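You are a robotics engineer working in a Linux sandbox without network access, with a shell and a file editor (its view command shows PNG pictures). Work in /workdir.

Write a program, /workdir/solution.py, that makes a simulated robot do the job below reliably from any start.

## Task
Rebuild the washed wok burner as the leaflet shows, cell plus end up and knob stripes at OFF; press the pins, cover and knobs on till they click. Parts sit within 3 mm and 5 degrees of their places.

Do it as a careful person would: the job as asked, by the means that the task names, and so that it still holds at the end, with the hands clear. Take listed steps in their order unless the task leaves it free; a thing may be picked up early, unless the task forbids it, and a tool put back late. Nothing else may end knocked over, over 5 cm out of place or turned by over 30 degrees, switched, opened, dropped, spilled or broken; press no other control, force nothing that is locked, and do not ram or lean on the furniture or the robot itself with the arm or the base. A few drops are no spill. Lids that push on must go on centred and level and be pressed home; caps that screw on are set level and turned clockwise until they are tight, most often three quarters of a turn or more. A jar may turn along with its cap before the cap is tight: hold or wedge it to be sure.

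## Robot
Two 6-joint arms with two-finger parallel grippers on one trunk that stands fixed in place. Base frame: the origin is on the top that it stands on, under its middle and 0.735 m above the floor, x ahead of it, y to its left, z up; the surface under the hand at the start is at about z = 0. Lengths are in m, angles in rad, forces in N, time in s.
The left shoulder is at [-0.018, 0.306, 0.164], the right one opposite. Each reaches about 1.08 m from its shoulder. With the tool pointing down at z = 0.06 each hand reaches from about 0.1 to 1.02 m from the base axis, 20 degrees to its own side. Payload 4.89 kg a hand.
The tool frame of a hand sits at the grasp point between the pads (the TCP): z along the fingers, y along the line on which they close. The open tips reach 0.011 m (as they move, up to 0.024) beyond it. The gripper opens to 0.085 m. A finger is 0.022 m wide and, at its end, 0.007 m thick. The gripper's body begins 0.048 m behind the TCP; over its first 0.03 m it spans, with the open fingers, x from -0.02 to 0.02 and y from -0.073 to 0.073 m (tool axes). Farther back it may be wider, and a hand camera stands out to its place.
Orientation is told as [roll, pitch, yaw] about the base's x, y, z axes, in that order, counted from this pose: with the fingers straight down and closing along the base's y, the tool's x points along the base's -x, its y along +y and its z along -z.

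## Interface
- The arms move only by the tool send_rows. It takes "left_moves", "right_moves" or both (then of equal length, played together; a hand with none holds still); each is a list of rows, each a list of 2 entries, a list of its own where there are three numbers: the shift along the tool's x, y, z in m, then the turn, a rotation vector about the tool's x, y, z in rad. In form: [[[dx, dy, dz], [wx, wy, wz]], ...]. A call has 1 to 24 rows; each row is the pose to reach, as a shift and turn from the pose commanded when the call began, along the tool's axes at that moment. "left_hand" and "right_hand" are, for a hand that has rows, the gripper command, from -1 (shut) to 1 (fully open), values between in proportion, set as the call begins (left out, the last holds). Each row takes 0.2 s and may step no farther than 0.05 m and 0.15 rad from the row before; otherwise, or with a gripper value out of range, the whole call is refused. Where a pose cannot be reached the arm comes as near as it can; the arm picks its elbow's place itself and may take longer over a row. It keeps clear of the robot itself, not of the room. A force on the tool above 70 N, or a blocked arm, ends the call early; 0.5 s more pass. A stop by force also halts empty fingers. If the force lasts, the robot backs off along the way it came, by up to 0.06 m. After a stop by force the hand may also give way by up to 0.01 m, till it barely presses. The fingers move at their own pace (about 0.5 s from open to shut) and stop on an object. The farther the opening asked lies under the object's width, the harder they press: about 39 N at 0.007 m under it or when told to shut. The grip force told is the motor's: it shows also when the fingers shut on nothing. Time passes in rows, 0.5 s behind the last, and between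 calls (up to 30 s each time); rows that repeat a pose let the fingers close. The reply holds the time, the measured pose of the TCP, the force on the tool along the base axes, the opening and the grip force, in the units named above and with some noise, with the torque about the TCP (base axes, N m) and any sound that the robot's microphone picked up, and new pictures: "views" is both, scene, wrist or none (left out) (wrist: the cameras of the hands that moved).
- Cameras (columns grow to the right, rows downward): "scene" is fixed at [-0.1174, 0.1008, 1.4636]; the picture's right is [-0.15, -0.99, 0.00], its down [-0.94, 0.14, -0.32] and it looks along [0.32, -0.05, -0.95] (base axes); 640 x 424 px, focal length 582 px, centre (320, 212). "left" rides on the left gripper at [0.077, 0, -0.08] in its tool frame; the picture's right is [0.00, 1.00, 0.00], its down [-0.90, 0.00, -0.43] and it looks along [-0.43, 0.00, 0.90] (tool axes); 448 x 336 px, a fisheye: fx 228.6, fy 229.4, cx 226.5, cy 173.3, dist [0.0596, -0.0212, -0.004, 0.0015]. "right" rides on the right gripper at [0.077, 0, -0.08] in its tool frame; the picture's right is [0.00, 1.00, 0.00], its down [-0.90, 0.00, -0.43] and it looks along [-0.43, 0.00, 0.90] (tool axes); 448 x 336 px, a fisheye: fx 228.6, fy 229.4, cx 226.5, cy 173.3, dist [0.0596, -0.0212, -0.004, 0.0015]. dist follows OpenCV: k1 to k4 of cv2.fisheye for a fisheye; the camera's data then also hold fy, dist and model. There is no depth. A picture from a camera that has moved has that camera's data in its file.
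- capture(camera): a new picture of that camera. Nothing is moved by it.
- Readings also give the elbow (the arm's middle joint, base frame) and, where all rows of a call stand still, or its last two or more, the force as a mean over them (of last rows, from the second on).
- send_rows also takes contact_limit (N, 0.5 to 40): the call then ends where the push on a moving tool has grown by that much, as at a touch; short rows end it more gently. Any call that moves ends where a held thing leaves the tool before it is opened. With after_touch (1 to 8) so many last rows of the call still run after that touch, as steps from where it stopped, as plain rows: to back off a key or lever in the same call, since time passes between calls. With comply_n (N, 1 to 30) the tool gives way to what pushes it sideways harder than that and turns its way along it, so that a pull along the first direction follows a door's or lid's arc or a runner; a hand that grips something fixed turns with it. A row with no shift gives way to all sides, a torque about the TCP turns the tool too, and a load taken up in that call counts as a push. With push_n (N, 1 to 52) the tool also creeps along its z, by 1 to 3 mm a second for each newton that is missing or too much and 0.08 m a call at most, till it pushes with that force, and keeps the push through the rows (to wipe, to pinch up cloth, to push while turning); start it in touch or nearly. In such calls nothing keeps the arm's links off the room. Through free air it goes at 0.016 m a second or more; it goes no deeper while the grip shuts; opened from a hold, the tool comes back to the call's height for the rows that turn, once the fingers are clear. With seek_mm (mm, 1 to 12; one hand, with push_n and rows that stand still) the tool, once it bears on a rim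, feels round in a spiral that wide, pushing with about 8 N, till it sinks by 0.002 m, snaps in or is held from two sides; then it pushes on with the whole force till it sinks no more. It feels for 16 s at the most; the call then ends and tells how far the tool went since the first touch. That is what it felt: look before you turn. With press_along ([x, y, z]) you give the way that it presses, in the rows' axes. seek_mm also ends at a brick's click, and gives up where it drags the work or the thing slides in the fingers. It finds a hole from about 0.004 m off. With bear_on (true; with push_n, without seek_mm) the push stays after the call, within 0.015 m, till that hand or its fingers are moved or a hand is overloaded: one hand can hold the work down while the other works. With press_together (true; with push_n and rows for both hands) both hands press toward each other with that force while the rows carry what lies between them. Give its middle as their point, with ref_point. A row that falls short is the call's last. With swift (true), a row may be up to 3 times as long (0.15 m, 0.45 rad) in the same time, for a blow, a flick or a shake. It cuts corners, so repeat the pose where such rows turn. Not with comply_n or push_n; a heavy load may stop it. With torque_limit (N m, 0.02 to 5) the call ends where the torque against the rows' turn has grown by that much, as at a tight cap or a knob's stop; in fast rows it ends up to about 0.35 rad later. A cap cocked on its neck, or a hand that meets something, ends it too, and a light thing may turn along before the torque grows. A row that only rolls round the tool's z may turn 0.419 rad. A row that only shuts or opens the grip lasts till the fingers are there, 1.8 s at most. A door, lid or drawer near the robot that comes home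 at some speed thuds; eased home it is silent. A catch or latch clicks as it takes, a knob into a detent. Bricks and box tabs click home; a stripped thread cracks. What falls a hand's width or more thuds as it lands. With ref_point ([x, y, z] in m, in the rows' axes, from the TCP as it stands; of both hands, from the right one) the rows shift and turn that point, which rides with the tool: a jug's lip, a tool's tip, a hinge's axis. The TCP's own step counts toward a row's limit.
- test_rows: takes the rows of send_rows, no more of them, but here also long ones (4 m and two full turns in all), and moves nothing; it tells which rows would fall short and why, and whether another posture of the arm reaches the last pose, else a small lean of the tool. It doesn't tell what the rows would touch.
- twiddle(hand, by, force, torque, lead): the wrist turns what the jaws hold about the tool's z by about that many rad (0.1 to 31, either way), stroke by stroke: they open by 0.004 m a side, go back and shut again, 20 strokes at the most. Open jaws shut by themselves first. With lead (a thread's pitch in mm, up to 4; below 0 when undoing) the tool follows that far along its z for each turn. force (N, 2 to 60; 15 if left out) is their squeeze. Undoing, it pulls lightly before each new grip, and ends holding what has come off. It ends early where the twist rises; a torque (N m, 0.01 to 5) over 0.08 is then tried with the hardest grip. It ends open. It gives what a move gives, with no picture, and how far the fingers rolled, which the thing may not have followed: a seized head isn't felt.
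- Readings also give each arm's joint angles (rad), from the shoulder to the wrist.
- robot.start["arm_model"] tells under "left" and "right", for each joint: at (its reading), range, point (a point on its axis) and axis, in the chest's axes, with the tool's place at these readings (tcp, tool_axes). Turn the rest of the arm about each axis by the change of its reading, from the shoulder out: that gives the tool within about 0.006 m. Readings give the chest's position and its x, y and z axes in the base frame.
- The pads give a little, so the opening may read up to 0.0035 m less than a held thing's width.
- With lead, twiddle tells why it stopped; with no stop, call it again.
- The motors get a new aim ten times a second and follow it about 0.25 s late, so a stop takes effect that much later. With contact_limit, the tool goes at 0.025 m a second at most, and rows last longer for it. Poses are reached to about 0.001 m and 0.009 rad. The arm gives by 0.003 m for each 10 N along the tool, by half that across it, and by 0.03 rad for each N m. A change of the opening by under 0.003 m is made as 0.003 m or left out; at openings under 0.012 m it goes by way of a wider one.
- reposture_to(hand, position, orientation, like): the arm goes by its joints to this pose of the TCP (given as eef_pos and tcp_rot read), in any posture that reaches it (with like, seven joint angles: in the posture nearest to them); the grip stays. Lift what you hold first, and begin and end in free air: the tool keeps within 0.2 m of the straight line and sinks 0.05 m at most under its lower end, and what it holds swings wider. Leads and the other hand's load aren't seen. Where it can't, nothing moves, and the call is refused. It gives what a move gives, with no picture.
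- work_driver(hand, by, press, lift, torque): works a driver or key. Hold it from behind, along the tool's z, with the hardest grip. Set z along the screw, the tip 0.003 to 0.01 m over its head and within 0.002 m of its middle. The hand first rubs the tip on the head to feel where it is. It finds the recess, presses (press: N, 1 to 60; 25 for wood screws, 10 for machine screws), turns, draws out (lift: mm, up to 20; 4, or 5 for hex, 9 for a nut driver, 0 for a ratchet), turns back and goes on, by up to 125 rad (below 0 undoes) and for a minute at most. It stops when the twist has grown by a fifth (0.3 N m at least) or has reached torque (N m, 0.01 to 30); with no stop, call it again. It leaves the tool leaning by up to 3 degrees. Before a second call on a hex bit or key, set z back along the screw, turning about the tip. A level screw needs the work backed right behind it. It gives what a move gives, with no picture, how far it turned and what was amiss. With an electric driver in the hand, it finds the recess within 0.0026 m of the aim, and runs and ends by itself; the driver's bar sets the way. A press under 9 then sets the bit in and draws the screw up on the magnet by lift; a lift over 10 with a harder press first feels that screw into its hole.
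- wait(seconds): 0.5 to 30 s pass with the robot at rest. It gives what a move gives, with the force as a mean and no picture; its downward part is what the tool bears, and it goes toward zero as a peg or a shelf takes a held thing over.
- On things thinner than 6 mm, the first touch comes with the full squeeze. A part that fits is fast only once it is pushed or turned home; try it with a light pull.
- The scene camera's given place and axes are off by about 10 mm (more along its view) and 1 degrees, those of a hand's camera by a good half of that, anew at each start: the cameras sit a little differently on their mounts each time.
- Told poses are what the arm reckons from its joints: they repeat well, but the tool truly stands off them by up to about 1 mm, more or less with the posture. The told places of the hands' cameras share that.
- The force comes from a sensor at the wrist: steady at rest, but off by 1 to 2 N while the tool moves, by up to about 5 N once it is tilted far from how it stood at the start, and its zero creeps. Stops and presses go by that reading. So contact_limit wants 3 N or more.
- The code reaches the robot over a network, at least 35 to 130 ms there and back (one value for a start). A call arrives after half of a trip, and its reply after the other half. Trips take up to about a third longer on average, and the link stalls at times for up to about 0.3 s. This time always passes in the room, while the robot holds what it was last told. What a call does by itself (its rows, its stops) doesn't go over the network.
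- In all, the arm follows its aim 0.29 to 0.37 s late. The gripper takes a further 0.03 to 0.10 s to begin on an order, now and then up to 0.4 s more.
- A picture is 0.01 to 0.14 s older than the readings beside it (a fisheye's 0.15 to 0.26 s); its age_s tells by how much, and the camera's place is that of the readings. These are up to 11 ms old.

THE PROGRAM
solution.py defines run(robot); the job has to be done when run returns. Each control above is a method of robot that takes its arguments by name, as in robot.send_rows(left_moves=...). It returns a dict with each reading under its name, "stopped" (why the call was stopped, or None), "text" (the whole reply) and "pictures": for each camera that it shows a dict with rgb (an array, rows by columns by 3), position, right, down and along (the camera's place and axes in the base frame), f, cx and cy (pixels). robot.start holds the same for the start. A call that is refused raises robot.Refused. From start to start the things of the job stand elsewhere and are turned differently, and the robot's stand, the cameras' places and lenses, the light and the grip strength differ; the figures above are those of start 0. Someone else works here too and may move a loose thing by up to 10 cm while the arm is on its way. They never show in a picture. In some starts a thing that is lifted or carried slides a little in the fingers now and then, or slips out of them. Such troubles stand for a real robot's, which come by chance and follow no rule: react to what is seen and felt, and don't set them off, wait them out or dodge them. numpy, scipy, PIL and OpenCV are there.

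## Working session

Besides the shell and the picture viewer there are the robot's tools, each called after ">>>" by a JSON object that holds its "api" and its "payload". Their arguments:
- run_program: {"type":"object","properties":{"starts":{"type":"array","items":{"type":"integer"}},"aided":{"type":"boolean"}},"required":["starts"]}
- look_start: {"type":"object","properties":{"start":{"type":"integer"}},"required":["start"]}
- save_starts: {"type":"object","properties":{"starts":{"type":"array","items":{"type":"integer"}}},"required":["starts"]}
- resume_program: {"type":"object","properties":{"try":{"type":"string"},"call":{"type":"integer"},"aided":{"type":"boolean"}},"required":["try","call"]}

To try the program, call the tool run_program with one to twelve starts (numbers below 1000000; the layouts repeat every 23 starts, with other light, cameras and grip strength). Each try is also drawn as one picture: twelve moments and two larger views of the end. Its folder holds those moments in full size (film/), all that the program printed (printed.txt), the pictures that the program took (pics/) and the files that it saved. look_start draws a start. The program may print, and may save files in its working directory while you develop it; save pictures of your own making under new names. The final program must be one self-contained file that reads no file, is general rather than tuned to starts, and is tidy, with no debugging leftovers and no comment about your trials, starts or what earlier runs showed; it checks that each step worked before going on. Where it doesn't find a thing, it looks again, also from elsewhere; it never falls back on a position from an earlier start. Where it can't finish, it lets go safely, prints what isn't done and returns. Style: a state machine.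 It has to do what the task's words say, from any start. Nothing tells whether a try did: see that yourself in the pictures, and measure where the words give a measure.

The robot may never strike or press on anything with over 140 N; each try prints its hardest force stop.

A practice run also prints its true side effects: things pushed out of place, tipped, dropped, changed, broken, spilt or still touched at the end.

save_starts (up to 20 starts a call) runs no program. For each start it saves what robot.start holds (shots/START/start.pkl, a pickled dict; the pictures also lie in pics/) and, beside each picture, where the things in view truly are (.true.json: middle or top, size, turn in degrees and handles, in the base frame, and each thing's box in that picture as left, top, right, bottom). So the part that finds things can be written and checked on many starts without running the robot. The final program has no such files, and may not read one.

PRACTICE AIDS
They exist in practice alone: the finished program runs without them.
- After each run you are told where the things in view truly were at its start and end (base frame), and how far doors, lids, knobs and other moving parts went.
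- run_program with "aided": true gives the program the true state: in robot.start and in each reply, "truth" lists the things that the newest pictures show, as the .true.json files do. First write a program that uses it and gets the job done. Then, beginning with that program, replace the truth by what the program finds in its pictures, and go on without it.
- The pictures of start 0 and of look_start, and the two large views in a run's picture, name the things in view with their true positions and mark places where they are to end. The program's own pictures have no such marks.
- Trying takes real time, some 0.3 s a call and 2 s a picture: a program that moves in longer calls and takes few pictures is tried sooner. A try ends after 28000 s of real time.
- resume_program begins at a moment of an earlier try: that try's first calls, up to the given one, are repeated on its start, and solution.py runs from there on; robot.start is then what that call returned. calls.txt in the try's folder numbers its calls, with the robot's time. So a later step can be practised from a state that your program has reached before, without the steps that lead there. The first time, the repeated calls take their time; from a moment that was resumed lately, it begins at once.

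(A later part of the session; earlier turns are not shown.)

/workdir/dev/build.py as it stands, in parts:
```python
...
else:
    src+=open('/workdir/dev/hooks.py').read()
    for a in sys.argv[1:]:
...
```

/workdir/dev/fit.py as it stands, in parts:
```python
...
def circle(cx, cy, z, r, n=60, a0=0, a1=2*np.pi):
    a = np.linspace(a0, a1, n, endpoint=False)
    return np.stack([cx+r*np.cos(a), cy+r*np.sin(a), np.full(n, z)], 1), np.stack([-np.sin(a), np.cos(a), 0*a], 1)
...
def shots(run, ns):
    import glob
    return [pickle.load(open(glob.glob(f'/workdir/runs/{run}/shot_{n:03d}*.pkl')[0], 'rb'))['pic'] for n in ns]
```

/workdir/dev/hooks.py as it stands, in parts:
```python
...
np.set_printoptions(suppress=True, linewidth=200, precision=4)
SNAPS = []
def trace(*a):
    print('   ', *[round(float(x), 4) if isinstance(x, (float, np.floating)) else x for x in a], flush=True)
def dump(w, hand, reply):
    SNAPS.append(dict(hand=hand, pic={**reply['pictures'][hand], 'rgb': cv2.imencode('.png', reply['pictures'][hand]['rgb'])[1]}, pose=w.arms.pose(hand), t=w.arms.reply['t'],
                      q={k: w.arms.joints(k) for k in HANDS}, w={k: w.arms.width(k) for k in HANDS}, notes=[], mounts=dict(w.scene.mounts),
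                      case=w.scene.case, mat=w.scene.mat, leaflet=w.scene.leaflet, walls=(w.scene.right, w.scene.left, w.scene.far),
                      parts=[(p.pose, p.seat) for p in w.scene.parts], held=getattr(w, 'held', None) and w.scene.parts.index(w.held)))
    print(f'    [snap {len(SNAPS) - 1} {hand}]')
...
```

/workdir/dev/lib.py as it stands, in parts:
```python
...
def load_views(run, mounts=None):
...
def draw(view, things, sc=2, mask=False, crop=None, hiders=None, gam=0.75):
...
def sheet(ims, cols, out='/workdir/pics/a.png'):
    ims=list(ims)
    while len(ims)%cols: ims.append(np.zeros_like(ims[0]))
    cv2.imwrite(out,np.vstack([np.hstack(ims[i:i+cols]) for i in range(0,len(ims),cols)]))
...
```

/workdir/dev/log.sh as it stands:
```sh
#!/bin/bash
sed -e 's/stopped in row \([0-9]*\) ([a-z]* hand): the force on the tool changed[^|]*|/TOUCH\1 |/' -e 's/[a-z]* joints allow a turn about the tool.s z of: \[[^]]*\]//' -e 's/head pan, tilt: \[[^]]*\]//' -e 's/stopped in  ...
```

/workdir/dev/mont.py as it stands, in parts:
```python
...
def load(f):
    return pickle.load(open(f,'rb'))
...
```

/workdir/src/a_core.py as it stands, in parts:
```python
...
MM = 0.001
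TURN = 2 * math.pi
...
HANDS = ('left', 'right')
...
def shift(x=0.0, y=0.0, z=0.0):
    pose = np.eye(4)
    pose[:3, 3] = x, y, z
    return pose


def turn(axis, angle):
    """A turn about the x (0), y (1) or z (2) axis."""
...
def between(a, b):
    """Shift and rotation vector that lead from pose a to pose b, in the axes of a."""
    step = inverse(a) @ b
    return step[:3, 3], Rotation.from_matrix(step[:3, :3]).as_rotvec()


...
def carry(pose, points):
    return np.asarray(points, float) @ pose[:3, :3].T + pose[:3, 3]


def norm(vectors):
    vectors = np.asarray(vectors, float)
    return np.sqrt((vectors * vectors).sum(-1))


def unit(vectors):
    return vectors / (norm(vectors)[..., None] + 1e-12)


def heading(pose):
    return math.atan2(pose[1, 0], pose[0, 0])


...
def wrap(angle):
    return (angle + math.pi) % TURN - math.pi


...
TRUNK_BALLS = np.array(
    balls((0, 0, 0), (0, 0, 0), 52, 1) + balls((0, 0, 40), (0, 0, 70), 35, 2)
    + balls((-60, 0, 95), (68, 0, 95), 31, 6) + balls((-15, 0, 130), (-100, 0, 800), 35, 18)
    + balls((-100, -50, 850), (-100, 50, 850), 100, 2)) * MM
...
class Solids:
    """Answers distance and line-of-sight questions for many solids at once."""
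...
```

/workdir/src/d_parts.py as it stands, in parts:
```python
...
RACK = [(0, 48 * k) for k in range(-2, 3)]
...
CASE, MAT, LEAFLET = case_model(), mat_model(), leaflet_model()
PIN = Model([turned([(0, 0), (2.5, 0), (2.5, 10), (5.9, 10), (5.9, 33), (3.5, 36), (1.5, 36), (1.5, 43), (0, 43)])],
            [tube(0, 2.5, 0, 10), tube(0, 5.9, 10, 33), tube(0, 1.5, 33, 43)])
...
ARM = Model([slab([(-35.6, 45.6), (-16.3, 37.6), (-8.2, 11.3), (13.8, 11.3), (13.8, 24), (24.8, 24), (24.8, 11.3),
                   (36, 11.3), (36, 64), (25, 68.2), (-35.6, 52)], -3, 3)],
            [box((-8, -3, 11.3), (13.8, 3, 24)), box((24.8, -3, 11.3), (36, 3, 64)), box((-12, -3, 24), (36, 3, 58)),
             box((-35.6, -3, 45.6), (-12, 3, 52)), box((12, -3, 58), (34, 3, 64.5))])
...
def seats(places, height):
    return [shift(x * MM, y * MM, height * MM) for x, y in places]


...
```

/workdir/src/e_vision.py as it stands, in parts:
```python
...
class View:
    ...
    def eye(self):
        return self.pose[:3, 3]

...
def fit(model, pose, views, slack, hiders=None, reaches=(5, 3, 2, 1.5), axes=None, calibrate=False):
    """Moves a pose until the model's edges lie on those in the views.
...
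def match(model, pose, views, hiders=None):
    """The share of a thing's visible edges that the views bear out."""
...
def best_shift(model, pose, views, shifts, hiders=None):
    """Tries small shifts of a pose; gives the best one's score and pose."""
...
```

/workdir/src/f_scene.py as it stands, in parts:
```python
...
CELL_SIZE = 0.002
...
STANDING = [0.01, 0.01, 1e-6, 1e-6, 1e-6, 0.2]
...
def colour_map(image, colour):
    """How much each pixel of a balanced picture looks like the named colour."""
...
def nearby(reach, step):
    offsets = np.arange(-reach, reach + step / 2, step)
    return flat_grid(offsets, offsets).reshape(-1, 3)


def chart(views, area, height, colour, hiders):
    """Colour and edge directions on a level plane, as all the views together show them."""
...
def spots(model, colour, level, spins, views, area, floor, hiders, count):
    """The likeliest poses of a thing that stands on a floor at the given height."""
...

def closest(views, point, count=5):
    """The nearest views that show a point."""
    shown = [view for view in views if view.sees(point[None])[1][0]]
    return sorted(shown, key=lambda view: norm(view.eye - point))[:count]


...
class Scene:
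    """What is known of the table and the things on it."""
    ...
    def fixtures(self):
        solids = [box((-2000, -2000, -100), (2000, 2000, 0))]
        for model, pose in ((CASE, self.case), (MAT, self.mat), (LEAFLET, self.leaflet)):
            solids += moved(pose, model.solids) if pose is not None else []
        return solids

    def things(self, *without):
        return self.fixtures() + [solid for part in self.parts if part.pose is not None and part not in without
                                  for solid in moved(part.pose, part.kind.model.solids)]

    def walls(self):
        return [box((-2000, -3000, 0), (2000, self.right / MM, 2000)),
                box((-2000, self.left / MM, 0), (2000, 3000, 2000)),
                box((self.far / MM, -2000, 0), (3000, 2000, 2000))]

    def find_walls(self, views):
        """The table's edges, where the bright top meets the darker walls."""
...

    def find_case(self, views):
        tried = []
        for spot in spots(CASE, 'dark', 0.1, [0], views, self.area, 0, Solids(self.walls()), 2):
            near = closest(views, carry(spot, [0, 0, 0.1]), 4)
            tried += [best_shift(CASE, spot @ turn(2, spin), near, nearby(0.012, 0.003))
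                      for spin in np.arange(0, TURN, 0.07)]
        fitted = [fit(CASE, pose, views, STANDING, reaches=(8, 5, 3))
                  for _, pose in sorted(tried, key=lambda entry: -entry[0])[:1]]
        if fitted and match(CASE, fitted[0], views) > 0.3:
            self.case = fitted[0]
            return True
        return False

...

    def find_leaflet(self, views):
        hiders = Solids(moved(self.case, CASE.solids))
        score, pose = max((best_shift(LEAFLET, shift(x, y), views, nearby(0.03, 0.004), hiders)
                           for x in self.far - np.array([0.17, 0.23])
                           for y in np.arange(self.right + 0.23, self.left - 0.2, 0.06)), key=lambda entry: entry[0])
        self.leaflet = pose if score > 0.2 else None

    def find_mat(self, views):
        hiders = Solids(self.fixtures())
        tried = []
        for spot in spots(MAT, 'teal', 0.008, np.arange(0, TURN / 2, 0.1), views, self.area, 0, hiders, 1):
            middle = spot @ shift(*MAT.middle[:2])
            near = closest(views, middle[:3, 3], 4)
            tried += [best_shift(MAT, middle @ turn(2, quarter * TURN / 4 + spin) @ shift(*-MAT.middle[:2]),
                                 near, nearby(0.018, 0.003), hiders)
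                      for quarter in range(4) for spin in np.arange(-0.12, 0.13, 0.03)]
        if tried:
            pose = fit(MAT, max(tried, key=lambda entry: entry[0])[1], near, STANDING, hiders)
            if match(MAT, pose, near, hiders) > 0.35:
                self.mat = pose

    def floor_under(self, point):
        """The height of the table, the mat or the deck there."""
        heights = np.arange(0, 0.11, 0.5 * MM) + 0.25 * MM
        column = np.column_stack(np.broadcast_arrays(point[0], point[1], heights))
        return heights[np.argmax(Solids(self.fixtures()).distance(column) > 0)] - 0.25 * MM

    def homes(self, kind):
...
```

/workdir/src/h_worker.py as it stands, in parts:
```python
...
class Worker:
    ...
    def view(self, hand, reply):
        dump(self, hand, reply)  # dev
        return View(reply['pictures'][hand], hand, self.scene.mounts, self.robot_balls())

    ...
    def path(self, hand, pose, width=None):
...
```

```bash
cd /workdir; for d in runs/011*; do echo $d $(grep -c look $d/printed.txt) $(grep -E "^case|Trouble|Error" $d/printed.txt | cut -c1-150); done
```

```text
runs/011_start100 18 case [ 0.3862 0.1591 -0. ] -0.1002343571914457 walls -0.542 0.8700000000000003 0.7460000000000001 cpu 20.488054514
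runs/011_start101 17 case [ 0.3615 0.07 -0. ] 0.07961759973073355 walls -0.6380000000000001 0.7700000000000002 0.7440000000000001 cpu 21.281460922
runs/011_start102 17 case [ 0.3645 0.1016 -0. ] 0.006839209702967202 walls -0.5920000000000001 0.8180000000000003 0.7440000000000001 cpu 28.25331173
runs/011_start103 20 case [ 0.3853 0.1759 -0. ] 0.03524529433757443 walls -0.542 0.8720000000000003 0.7460000000000001 cpu 25.203118465
runs/011_start104 9 Trouble: the case was not found
runs/011_start105 20 case [ 0.3648 0.1642 -0. ] -0.07513562192331377 walls -0.54 0.8720000000000003 0.7460000000000001 cpu 25.766751884
runs/011_start92 18 case [0.327 0.0662 0. ] -0.07909265133547934 walls -0.6400000000000001 0.7720000000000002 0.7460000000000001 cpu 23.117940365
runs/011_start93 9 Trouble: the case was not found
runs/011_start95 21 case [ 0.2724 -0.0344 -0. ] -3.1242625510919964 walls -0.7420000000000002 0.6720000000000002 0.7460000000000001 cpu 25.431415456
runs/011_start96 20 case [ 0.3917 -0.1394 0. ] -0.005511262840996049 walls -0.8420000000000003 0.5700000000000001 0.7480000000000001 cpu 24.849198634
runs/011_start98 19 case [0.3317 0.0635 0. ] -0.07032853164612875 walls -0.6420000000000001 0.7720000000000002 0.7460000000000001 cpu 26.493822767
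runs/011_start99 16 case [ 0.3918 0.0618 -0. ] 0.013381750973283266 walls -0.6420000000000001 0.7700000000000002 0.7420000000000001 cpu 23.753974404
```

```bash
cd /workdir
python3 - <<'E'
p='/workdir/dev/hooks.py'; s=open(p).read()
s=s.replace("SNAPS = []\n","SNAPS = []\nLOG = open('trace.txt', 'w')\n_print = print\ndef print(*a, **k):\n    _print(*a, file=LOG, flush=True)\n    if str(a[0]).startswith(('Not', 'All', 'Trouble')): _print(*a)\n")
open(p,'w').write(s)
p='/workdir/dev/log.sh'; s=open(p).read()
open(p,'w').write(s.replace('printed.txt','trace.txt'))
E
cat > dev/t_a.py <<'E'
exec(open('/workdir/dev/lib.py').read())
def trace(*a): pass
ims=[]
for run in ['011_start93','011_start104','011_start105']:
    S=Scene(TRUNK_BALLS); V,_=load_views(run,S.mounts)
    sp=spots(CASE,'dark',0.1,[0],V[:6],S.area,0,Solids(S.walls()),4); print([p[:2,3].round(3) for p in sp])
    for i in (0,3,5,7): ims.append(draw(V[i],[],0.8,gam=1))
    ims.append(cv2.resize(cv2.cvtColor(np.uint8(255*colour_map(V[5].image,'dark')[::-1,::-1]),cv2.COLOR_GRAY2BGR),ims[-1].shape[1::-1]))
sheet(ims,5)
E
python3 dev/t_a.py
```

```text
[array([0.337, 0.159]), array([0.333, 0.179]), array([0.341, 0.225]), array([0.321, 0.127])]
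[array([0.379, 0.045]), array([0.349, 0.083]), array([0.349, 0.069]), array([0.381, 0.091])]
[array([0.363, 0.169]), array([0.373, 0.219]), array([0.393, 0.207]), array([0.399, 0.143])]
```

View /workdir/pics/a.png

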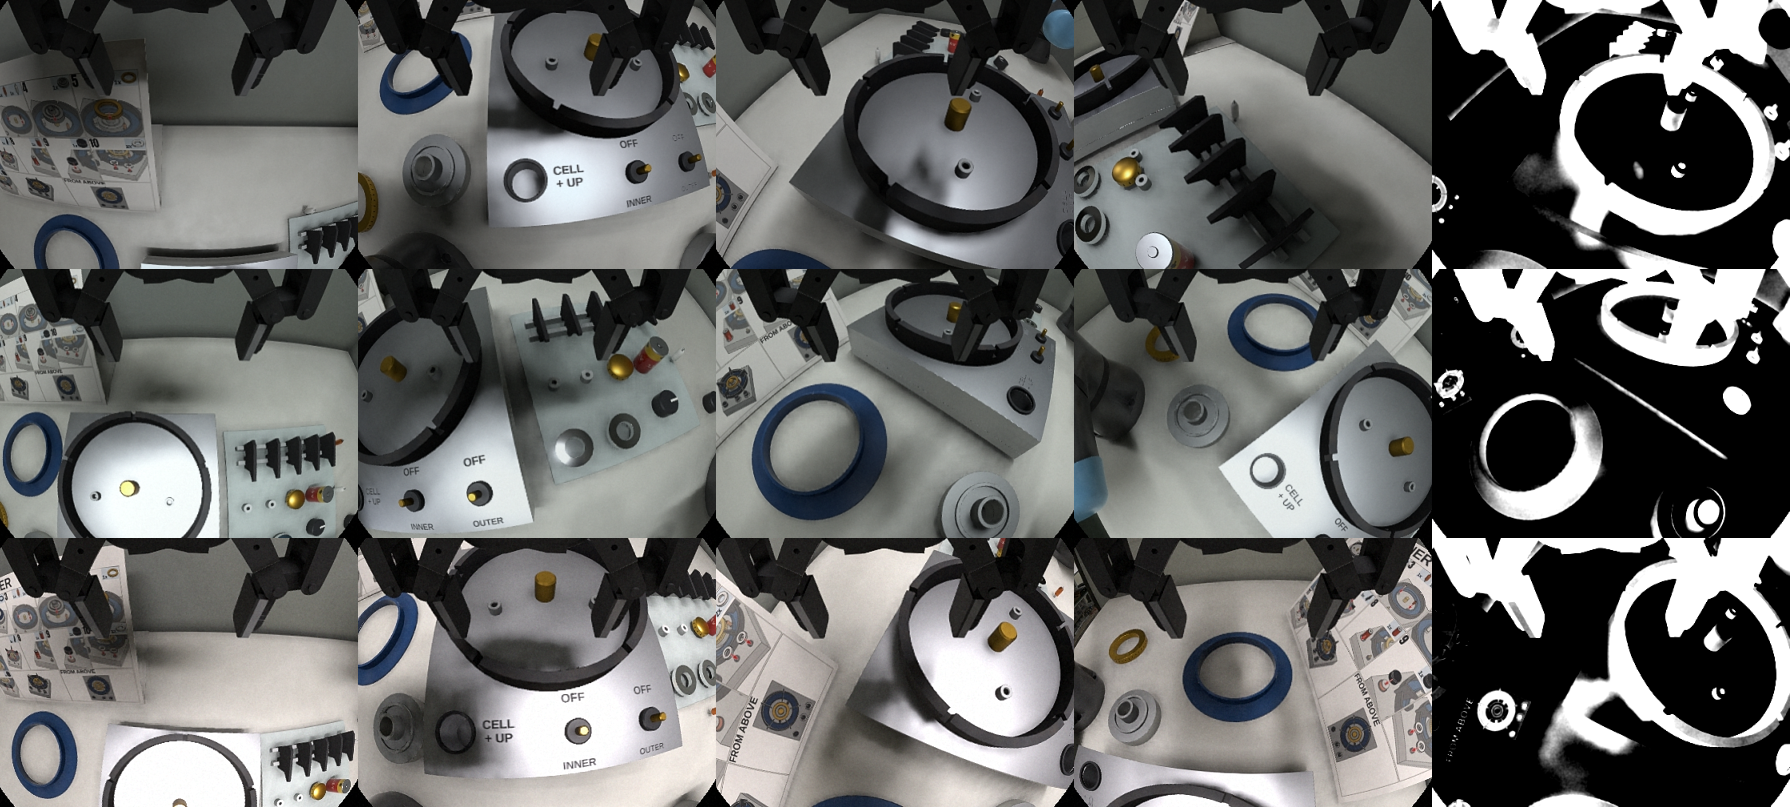

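```bash
cd /workdir && python3 - <<'E'
p='src/f_scene.py'; s=open(p).read()
a=s.index("    def find_case(self, views):"); b=s.index("    def find_leaflet(self, views):")
s=s[:a]+'''    def burner_spots(self, views):
        """The likeliest places of the case's black ring."""
        return spots(CASE, 'dark', 0.1, [0], views, self.area, 0, Solids(self.walls()), 2)

    def find_case(self, hand, views):
        """Tries every heading of the case, and keeps the first that bears a close fit."""
        own = [view for view in views if view.hand == hand]
        for spot in self.burner_spots(own):
            near = closest(own, carry(spot, [0, 0, 0.1]), 4)
            poses = [spot @ turn(2, spin) for spin in np.arange(0, TURN, 0.07)]
            scores = np.array([sum(best_shift(CASE, pose, [view], nearby(0.016, 0.002))[0] for view in near)
                               for pose in poses])
            peaks = np.flatnonzero(scores == maximum_filter(scores, 5, mode='wrap'))
            for index in peaks[np.argsort(-scores[peaks])][:2]:
                self.case = poses[index]
                if self.calibrate(hand, views):
                    return True
                self.case, self.mounts[hand] = None, np.eye(4)
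        return False

    def calibrate(self, hand, views):
        """Fits the case and the way that this hand's camera sits on its mount."""
        own = [view for view in views if view.hand == hand]
        case = self.case
        for reaches in ((14, 12, 10, 8, 6), (6, 4, 3), (3, 2, 1.5)):
            case = fit(CASE, case, own, STANDING, reaches=reaches, calibrate=True)
        trace('calibrate', hand, match(CASE, case, own), case[:2, 3], heading(case))  # dev
        if match(CASE, case, own) < 0.68:
            self.mounts[hand] = np.eye(4)
            return False
        self.case = case
        return True

'''+s[b:]
s=s.replace("self.case, self.mounts[hand] = None, np.eye(4)","self.case = None")
open(p,'w').write(s)
E
cat > dev/ev.py <<'E'
exec(open('/workdir/dev/lib.py').read())
np.set_printoptions(suppress=True, linewidth=200, precision=3)
VERB='-v' in sys.argv
def trace(*a):
    if VERB: print('   ',*a)
def truth(s):
    out={}
    for f in glob.glob(f'/workdir/shots/{s%23}/pics/*.true.json'):
        for t in json.load(open(f))['things']: out[t['name'],tuple(np.round(t['centre'],3))]=t
    return list(out.values())
def true_mat(s):
    A=sorted([t for t in truth(s) if 'arm' in t['name']],key=lambda t:t['centre'][1]); c=np.mean([t['centre'] for t in A],0)
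    d=np.subtract(A[-1]['centre'],A[0]['centre']); return shift(c[0],c[1])@turn(2,math.atan2(-d[0],d[1]))
def survey_views(run):
    S=Scene(TRUNK_BALLS); V,_=load_views(run,S.mounts)
    V=[v for v in V if not any(p[0] is not None for p in v.info.get('parts',[]))]
    return S,V
def prepared(run):
    S,V=survey_views(run); f=f'/workdir/runs/{run}/prep.pkl'
    if not os.path.exists(f):
        assert S.find_case('left',[v for v in V if v.hand=='left'][:4]) or S.find_case('left',V)
        for h in HANDS: S.calibrate(h,V)
        S.find_walls(V); S.find_leaflet(V)
        pickle.dump((S.case,dict(S.mounts),S.leaflet,S.right,S.left,S.far),open(f,'wb'))
    S.case,m,S.leaflet,S.right,S.left,S.far=pickle.load(open(f,'rb')); S.mounts.update(m)
    return S,V
def start_of(run): return int(run.split('start')[1])
RUNS=[a for a in sys.argv[1:] if 'start' in a] or [os.path.basename(os.path.dirname(f)) for f in sorted(glob.glob('/workdir/runs/01[012]_*/shots.pkl')) if '011_start93' not in f and '011_start104' not in f]
def pmap(fn,runs=None):
    import multiprocessing as mp
    cv2.setNumThreads(1)
    with mp.Pool(2) as P:
        for r in P.imap(fn,runs or RUNS): print(r,flush=True)
E
cat > dev/t_case.py <<'E'
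exec(open('/workdir/dev/ev.py').read())
def one(run):
    S,V=survey_views(run); t0=time.time(); ok=S.find_case('left',[v for v in V if v.hand=='left'][:4]); t1=time.time()-t0
    t=[t for t in truth(start_of(run)) if 'case' in t['name']][0]
    if not ok: return run,'FAIL'
    r=[v for v in V if v.hand=='right'][:4]; e=(carry(S.case,[-.035,0,.05])-t['centre'])/MM
    return f"{run} {t1:.1f}s err {e.round(1)} {math.degrees(wrap(heading(S.case)-math.radians(t['yaw']+90))):.1f} m {match(CASE,S.case,[v for v in V if v.hand=='left'][:4]):.2f} right {len(r)>2 and S.calibrate('right',r)} {match(CASE,S.case,r):.2f}"
pmap(one,RUNS+['011_start93','011_start104'])
E
export OMP_NUM_THREADS=1 OPENBLAS_NUM_THREADS=1; python3 dev/t_case.py
```

```text
010_start2 3.7s err [ 0.7 -1.3  0. ] -0.2 m 0.84 right True 0.85
010_start5 4.6s err [0.3 0.6 0. ] -0.1 m 0.81 right True 0.76
011_start100 4.5s err [-0. -1.  0.] 0.2 m 0.87 right True 0.86
011_start101 3.1s err [-0.7  1.   0. ] -0.4 m 0.87 right True 0.86
011_start102 2.8s err [-1.1  0.4 -0. ] 0.1 m 0.81 right True 0.83
011_start103 4.8s err [-0.3 -0.2  0. ] 0.1 m 0.82 right True 0.82
011_start105 1.9s err [ 0.4 -0.5 -0. ] -0.4 m 0.82 right True 0.78
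011_start92 3.7s err [ 0.1  0.3 -0. ] 0.3 m 0.83 right True 0.78
011_start95 7.9s err [ 0.3  0.2 -0. ] -0.1 m 0.83 right True 0.81
011_start96 5.2s err [-0.3  0.  -0. ] -0.3 m 0.78 right True 0.76
011_start98 6.4s err [-0.3 -0.1 -0. ] -0.1 m 0.83 right True 0.79
011_start99 5.0s err [-0.4 -0.1  0. ] -0.1 m 0.80 right True 0.85
011_start93 2.7s err [-0.4  0.4 -0. ] 0.2 m 0.88 right False 0.68
011_start104 4.5s err [ 0.4  0.7 -0. ] 0.3 m 0.83 right False 0.04
```

```bash
cd /workdir && cat > dev/t_mat.py <<'E'
exec(open('/workdir/dev/ev.py').read())
def one(run):
    S,V=prepared(run); T=true_mat(start_of(run)); hiders=Solids(S.fixtures()); out=f'{run} leaf {S.leaflet[:2,3]} '
    c=carry(T,MAT.middle)[:2]
    for col in ('teal',None):
        t0=time.time()
        sp=spots(MAT,col,0.008,np.arange(0,TURN/4,0.06),V,S.area,0,hiders,2)
        out+=f" | {col} {[((carry(p,MAT.middle)[:2]-c)/MM).round().tolist() for p in sp]} {time.time()-t0:.1f}"
    near=closest(V,carry(T,MAT.middle),4)
    out+=f' match {match(MAT,T,near,hiders):.2f} {match(MAT,fit(MAT,T,near,STANDING,hiders),near,hiders):.2f}'
    S.find_mat(V); out+=' found '+('None' if S.mat is None else f'{(between(T,S.mat)[0]/MM).round(1)} {between(T,S.mat)[1][2]:.3f}')
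    ev,_=chart(V,S.area,0.008,'teal',hiders); im=np.dstack([norm(ev[...,:2]),norm(ev[...,:2]),ev[...,2]])
    cv2.imwrite(f'/tmp/m_{run}.png',cv2.resize(np.uint8(255*im.clip(0,1))[:360],(400,360)))
    return out
pmap(one)
sheet([cv2.imread(f'/tmp/m_{r}.png') for r in RUNS],4)
E
export OMP_NUM_THREADS=1 OPENBLAS_NUM_THREADS=1; python3 dev/t_mat.py
```

```text
010_start2 leaf [0.55  0.202]  | teal [[-1.0, 1.0], [39.0, 1.0]] 5.5 | None [[-1.0, 1.0], [41.0, -3.0]] 4.5 match 0.45 0.47 found [-1.2  0.1  0. ] -0.003
010_start5 leaf [0.544 0.218]  | teal [[1.0, 1.0], [43.0, -3.0]] 6.7 | None [[1.0, 1.0], [-18.0, 377.0]] 4.7 match 0.38 0.40 found None
011_start100 leaf [0.542 0.47 ]  | teal [[1.0, -3.0], [41.0, -3.0]] 5.1 | None [[-1.0, -3.0], [41.0, -3.0]] 5.7 match 0.43 0.49 found [-0.7 -1.3  0. ] -0.004
011_start101 leaf [0.552 0.374]  | teal [[1.0, -1.0], [41.0, -1.0]] 4.9 | None [[1.0, -1.0], [41.0, -1.0]] 4.7 match 0.52 0.55 found [-0.2  0.4 -0. ] -0.003
011_start102 leaf [0.54  0.412]  | teal [[0.0, -3.0], [-36.0, -3.0]] 5.1 | None [[0.0, -3.0], [42.0, -3.0]] 4.9 match 0.34 0.39 found [-1.1 -1.3  0. ] 0.000
011_start103 leaf [0.546 0.47 ]  | teal [[-1.0, -3.0], [39.0, -3.0]] 6.3 | None [[-1.0, -3.0], [41.0, -3.0]] 4.6 match 0.46 0.48 found [-0.8 -0.2  0. ] -0.007
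011_start105 leaf [0.548 0.454]  | teal [[-1.0, -1.0], [-33.0, -3.0]] 5.9 | None [[-1.0, -1.0], [99.0, 595.0]] 5.8 match 0.48 0.49 found [-0.5 -0.4  0. ] -0.002
011_start92 leaf [0.55  0.376]  | teal [[1.0, -1.0], [-29.0, -1.0]] 4.8 | None [[1.0, -1.0], [-12.0, 61.0]] 4.4 match 0.52 0.53 found [0.2 0.4 0. ] -0.004
011_start95 leaf [0.554 0.252]  | teal [[7.0, 6.0], [-7.0, 8.0]] 5.4 | None [[-5.0, 588.0], [215.0, 238.0]] 5.1 match 0.40 0.42 found [-0.3  0.5  0. ] -0.004
011_start96 leaf [0.53  0.168]  | teal [[-1.0, -1.0], [-39.0, -3.0]] 5.0 | None [[-1.0, -3.0], [51.0, 581.0]] 4.7 match 0.45 0.45 found [-0.5 -0.6  0. ] -0.005
011_start98 leaf [0.542 0.362]  | teal [[-1.0, -0.0], [45.0, -2.0]] 8.9 | None [[-1.0, -0.0], [12.0, 54.0]] 4.9 match 0.45 0.45 found [-0.7 -0.4  0. ] -0.000
011_start99 leaf [0.544 0.338]  | teal [[4.0, 0.0], [-6.0, -1.0]] 5.5 | None [[-2.0, 63.0], [-9.0, 64.0]] 4.0 match 0.55 0.57 found [-0.2 -1.  -0. ] -0.003
```

View /workdir/pics/a.png

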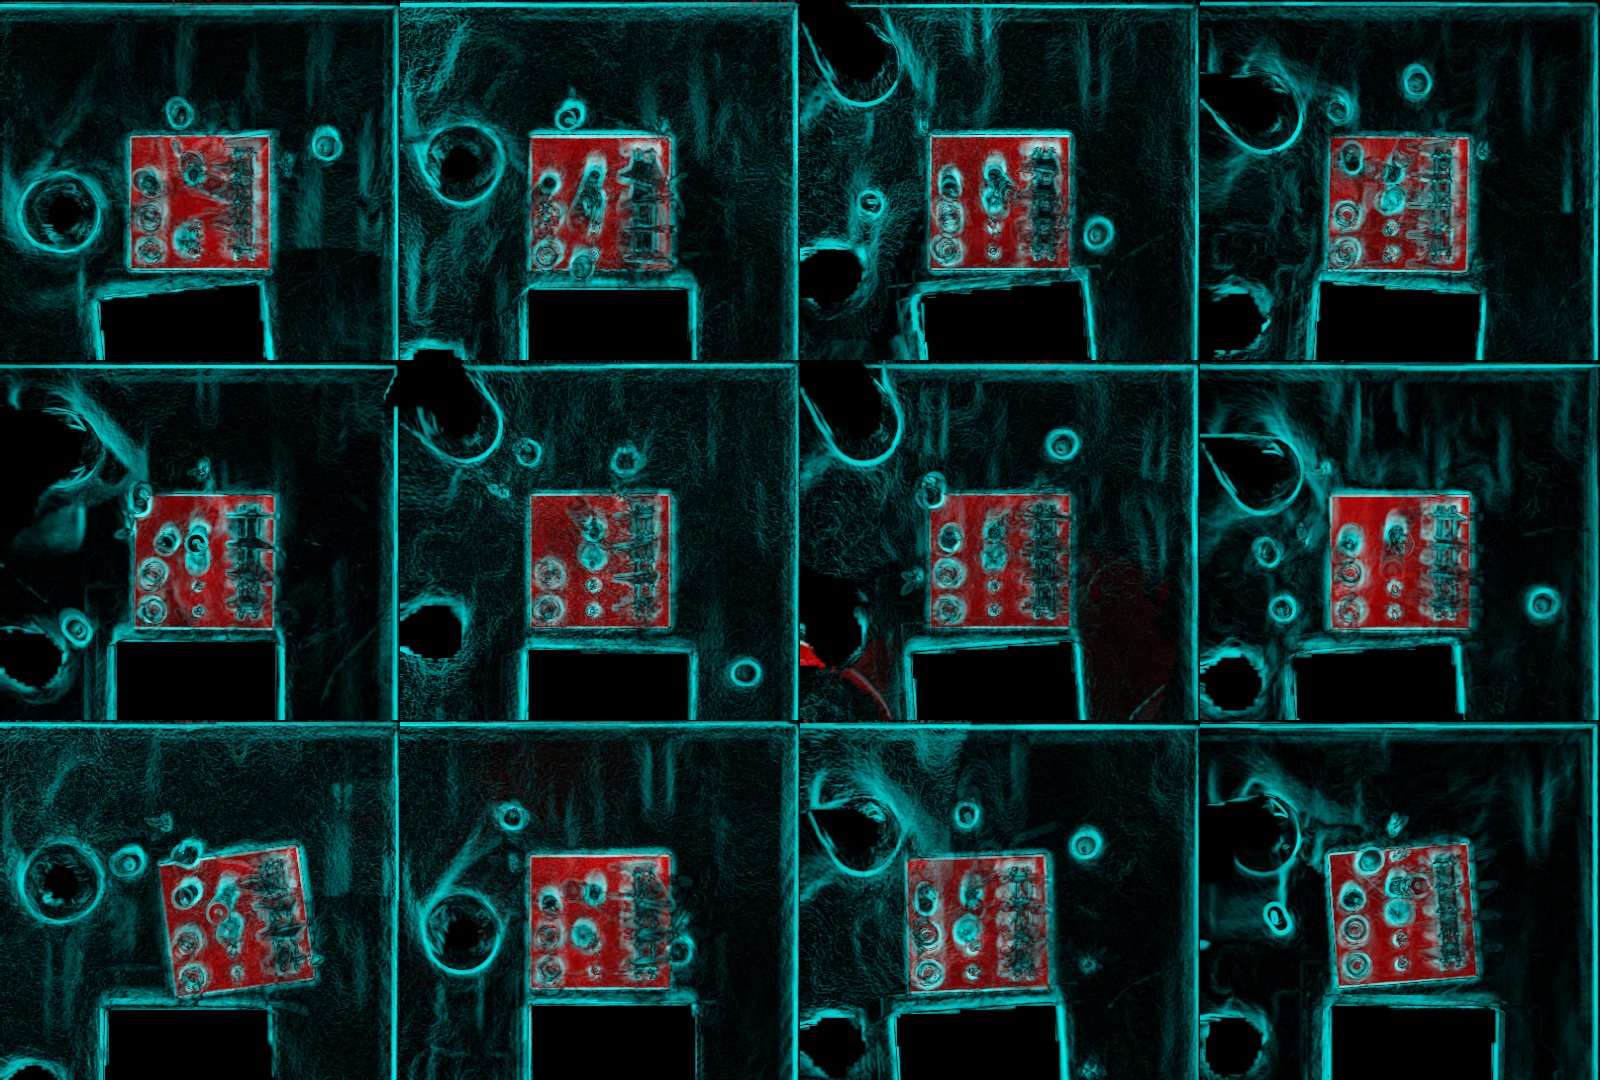

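```bash
cd /workdir && python3 - <<'E'
p='src/f_scene.py'; s=open(p).read()
a=s.index("    def find_mat(self, views):"); b=s.index("    def floor_under(self, point):")
s=s[:a]+'''    def find_mat(self, views):
        """Finds the drying board by its colour, and its heading by its edges and the racked arms."""
        self.mat = None
        hiders = Solids(self.things())
        evidence, corner = chart(views, self.area, 0.008, 'teal', hiders)
        teal = cv2.GaussianBlur(np.float32(evidence[..., 2] > 0.2), (0, 0), 40, borderType=cv2.BORDER_CONSTANT)
        middle = corner + CELL_SIZE * np.r_[np.unravel_index(teal.argmax(), teal.shape)[::-1], 0]
        near = closest(views, middle, 5)
        scores, poses = zip(*(best_shift(MAT, shift(*middle[:2]) @ turn(2, spin) @ shift(*-MAT.middle[:2]),
                                         near, nearby(0.036, 0.003), hiders) for spin in np.arange(0, TURN, 0.045)))
        best = 0.3
        for index in peaks(np.array(scores), 4):
            pose = fit(MAT, poses[index], near, STANDING, hiders)
            racked = np.mean([match(ARM, pose @ place, near, hiders) for place in seats(RACK, 0)])
            score = match(MAT, pose, near, hiders) + racked - 0.15
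            trace('mat', score, racked, pose[:2, 3], heading(pose))  # dev
            if score > best:
                best, self.mat = score, pose

'''+s[b:]
s=s.replace("""            peaks = np.flatnonzero(scores == maximum_filter(scores, 5, mode='wrap'))
            for index in peaks[np.argsort(-scores[peaks])][:2]:
""","""            for index in peaks(scores, 2):
""")
s=s.replace('''def closest(views''','''def peaks(scores, count):
    """The highest peaks of scores that go round a circle."""
    found = np.flatnonzero(scores == maximum_filter(scores, 9, mode='wrap'))
    return found[np.argsort(-scores[found])][:count]


def closest(views''')
open(p,'w').write(s)
E
cat > dev/t_mat.py <<'E'
exec(open('/workdir/dev/ev.py').read())
def one(run):
    S,V=prepared(run); T=true_mat(start_of(run)); t0=time.time()
    S.find_mat(V); out=run+' found '+('None' if S.mat is None else f'{(between(T,S.mat)[0]/MM).round(1)} {between(T,S.mat)[1][2]:.3f}')+f' {time.time()-t0:.1f}s'
    t=[t for t in truth(start_of(run)) if 'pin' in t['name']][0]; c=np.array(t['centre']); near=closest(V,c,5)
    row=[draw(v,[],3,crop=(c,150)) for v in near]; row+=[np.zeros_like(row[0])]*(5-len(row))
    for im,v in zip(row,near): cv2.putText(im,f'{norm(v.eye-c):.2f} {math.degrees(math.acos(unit(v.eye-c)[2])):.0f} {match(PIN,shift(*c-PIN.middle),[v]):.2f}',(2,12),0,.45,(0,255,255))
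    cv2.imwrite(f'/tmp/m_{run}.png',np.hstack(row))
    return out
pmap(one)
sheet([cv2.imread(f'/tmp/m_{r}.png') for r in RUNS],2)
E
export OMP_NUM_THREADS=1 OPENBLAS_NUM_THREADS=1; python3 dev/t_mat.py
```

```text
010_start2 found [-1.3 -0.2  0. ] -0.002 6.0s
010_start5 found [0.2 1.2 0. ] 0.002 6.1s
011_start100 found [-0.8 -1.3  0. ] -0.000 5.6s
011_start101 found [-0.2  0.4 -0. ] -0.003 6.1s
011_start102 found [-1.1 -1.3  0. ] -0.000 5.4s
011_start103 found [-0.6  0.1  0. ] -0.005 6.1s
011_start105 found [-0.5 -0.4  0. ] -0.002 6.0s
011_start92 found [0.2 0.3 0. ] -0.003 5.6s
011_start95 found [-0.5  0.5 -0. ] -0.004 5.9s
011_start96 found [-0.6 -0.3  0. ] -0.006 5.8s
011_start98 found [-0.7 -0.6  0. ] -0.000 5.5s
011_start99 found [-0.1 -1.  -0. ] -0.003 5.7s
```

View /workdir/pics/a.png

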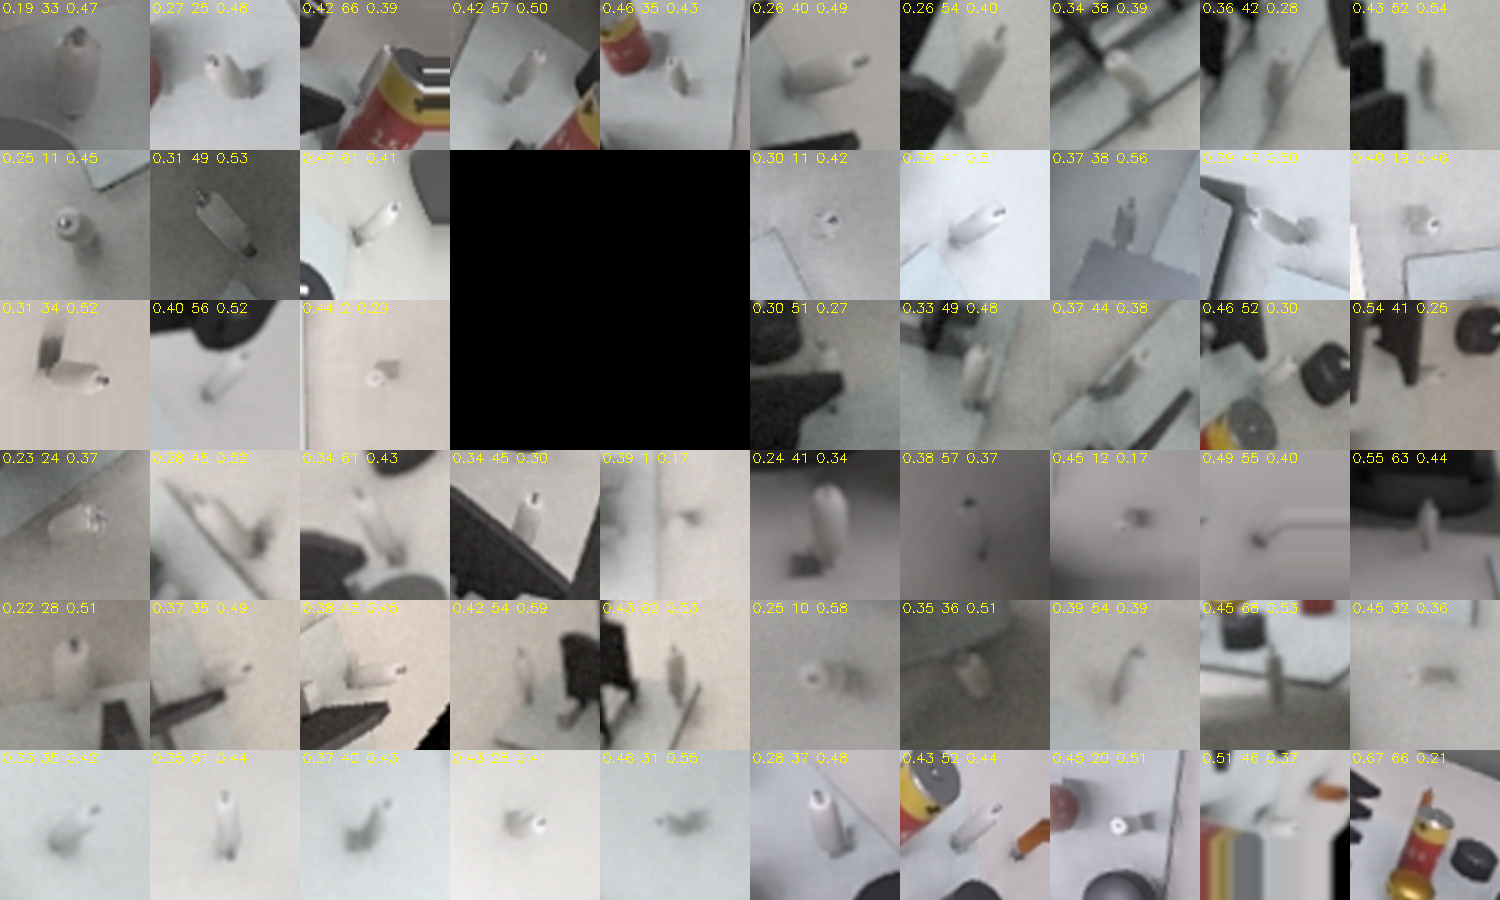

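```bash
cd /workdir; ls; wc -l src/* dev/*
```

```text
dev
pics
runs
shots
solution.py
src
start0
   243 src/a_core.py
   150 src/b_motion.py
    86 src/c_models.py
   119 src/d_parts.py
   187 src/e_vision.py
   316 src/f_scene.py
   153 src/g_plan.py
   138 src/h_worker.py
   161 src/i_job.py
    73 dev/base.py
    10 dev/build.py
    10 dev/c1.pkl
    35 dev/c2.pkl
    46 dev/case_fit.py
    43 dev/col_fit.py
    33 dev/ev.py
    69 dev/fit.py
    33 dev/geo.py
    38 dev/hooks.py
    28 dev/kin.py
    57 dev/lib.py
     2 dev/log.sh
    23 dev/m1.py
    19 dev/m2.py
    23 dev/m3.py
    33 dev/m4.py
    33 dev/m5.py
    35 dev/m6.py
    40 dev/meas.py
    32 dev/meas2.py
    35 dev/meas3.py
    23 dev/meas4.py
    14 dev/mont.py
     9 dev/mont2.py
    14 dev/t.py
     9 dev/t_a.py
     8 dev/t_case.py
    15 dev/t_core.py
    13 dev/t_crop.py
    25 dev/t_find.py
    15 dev/t_leaf.py
    11 dev/t_mat.py
  2459 total
```

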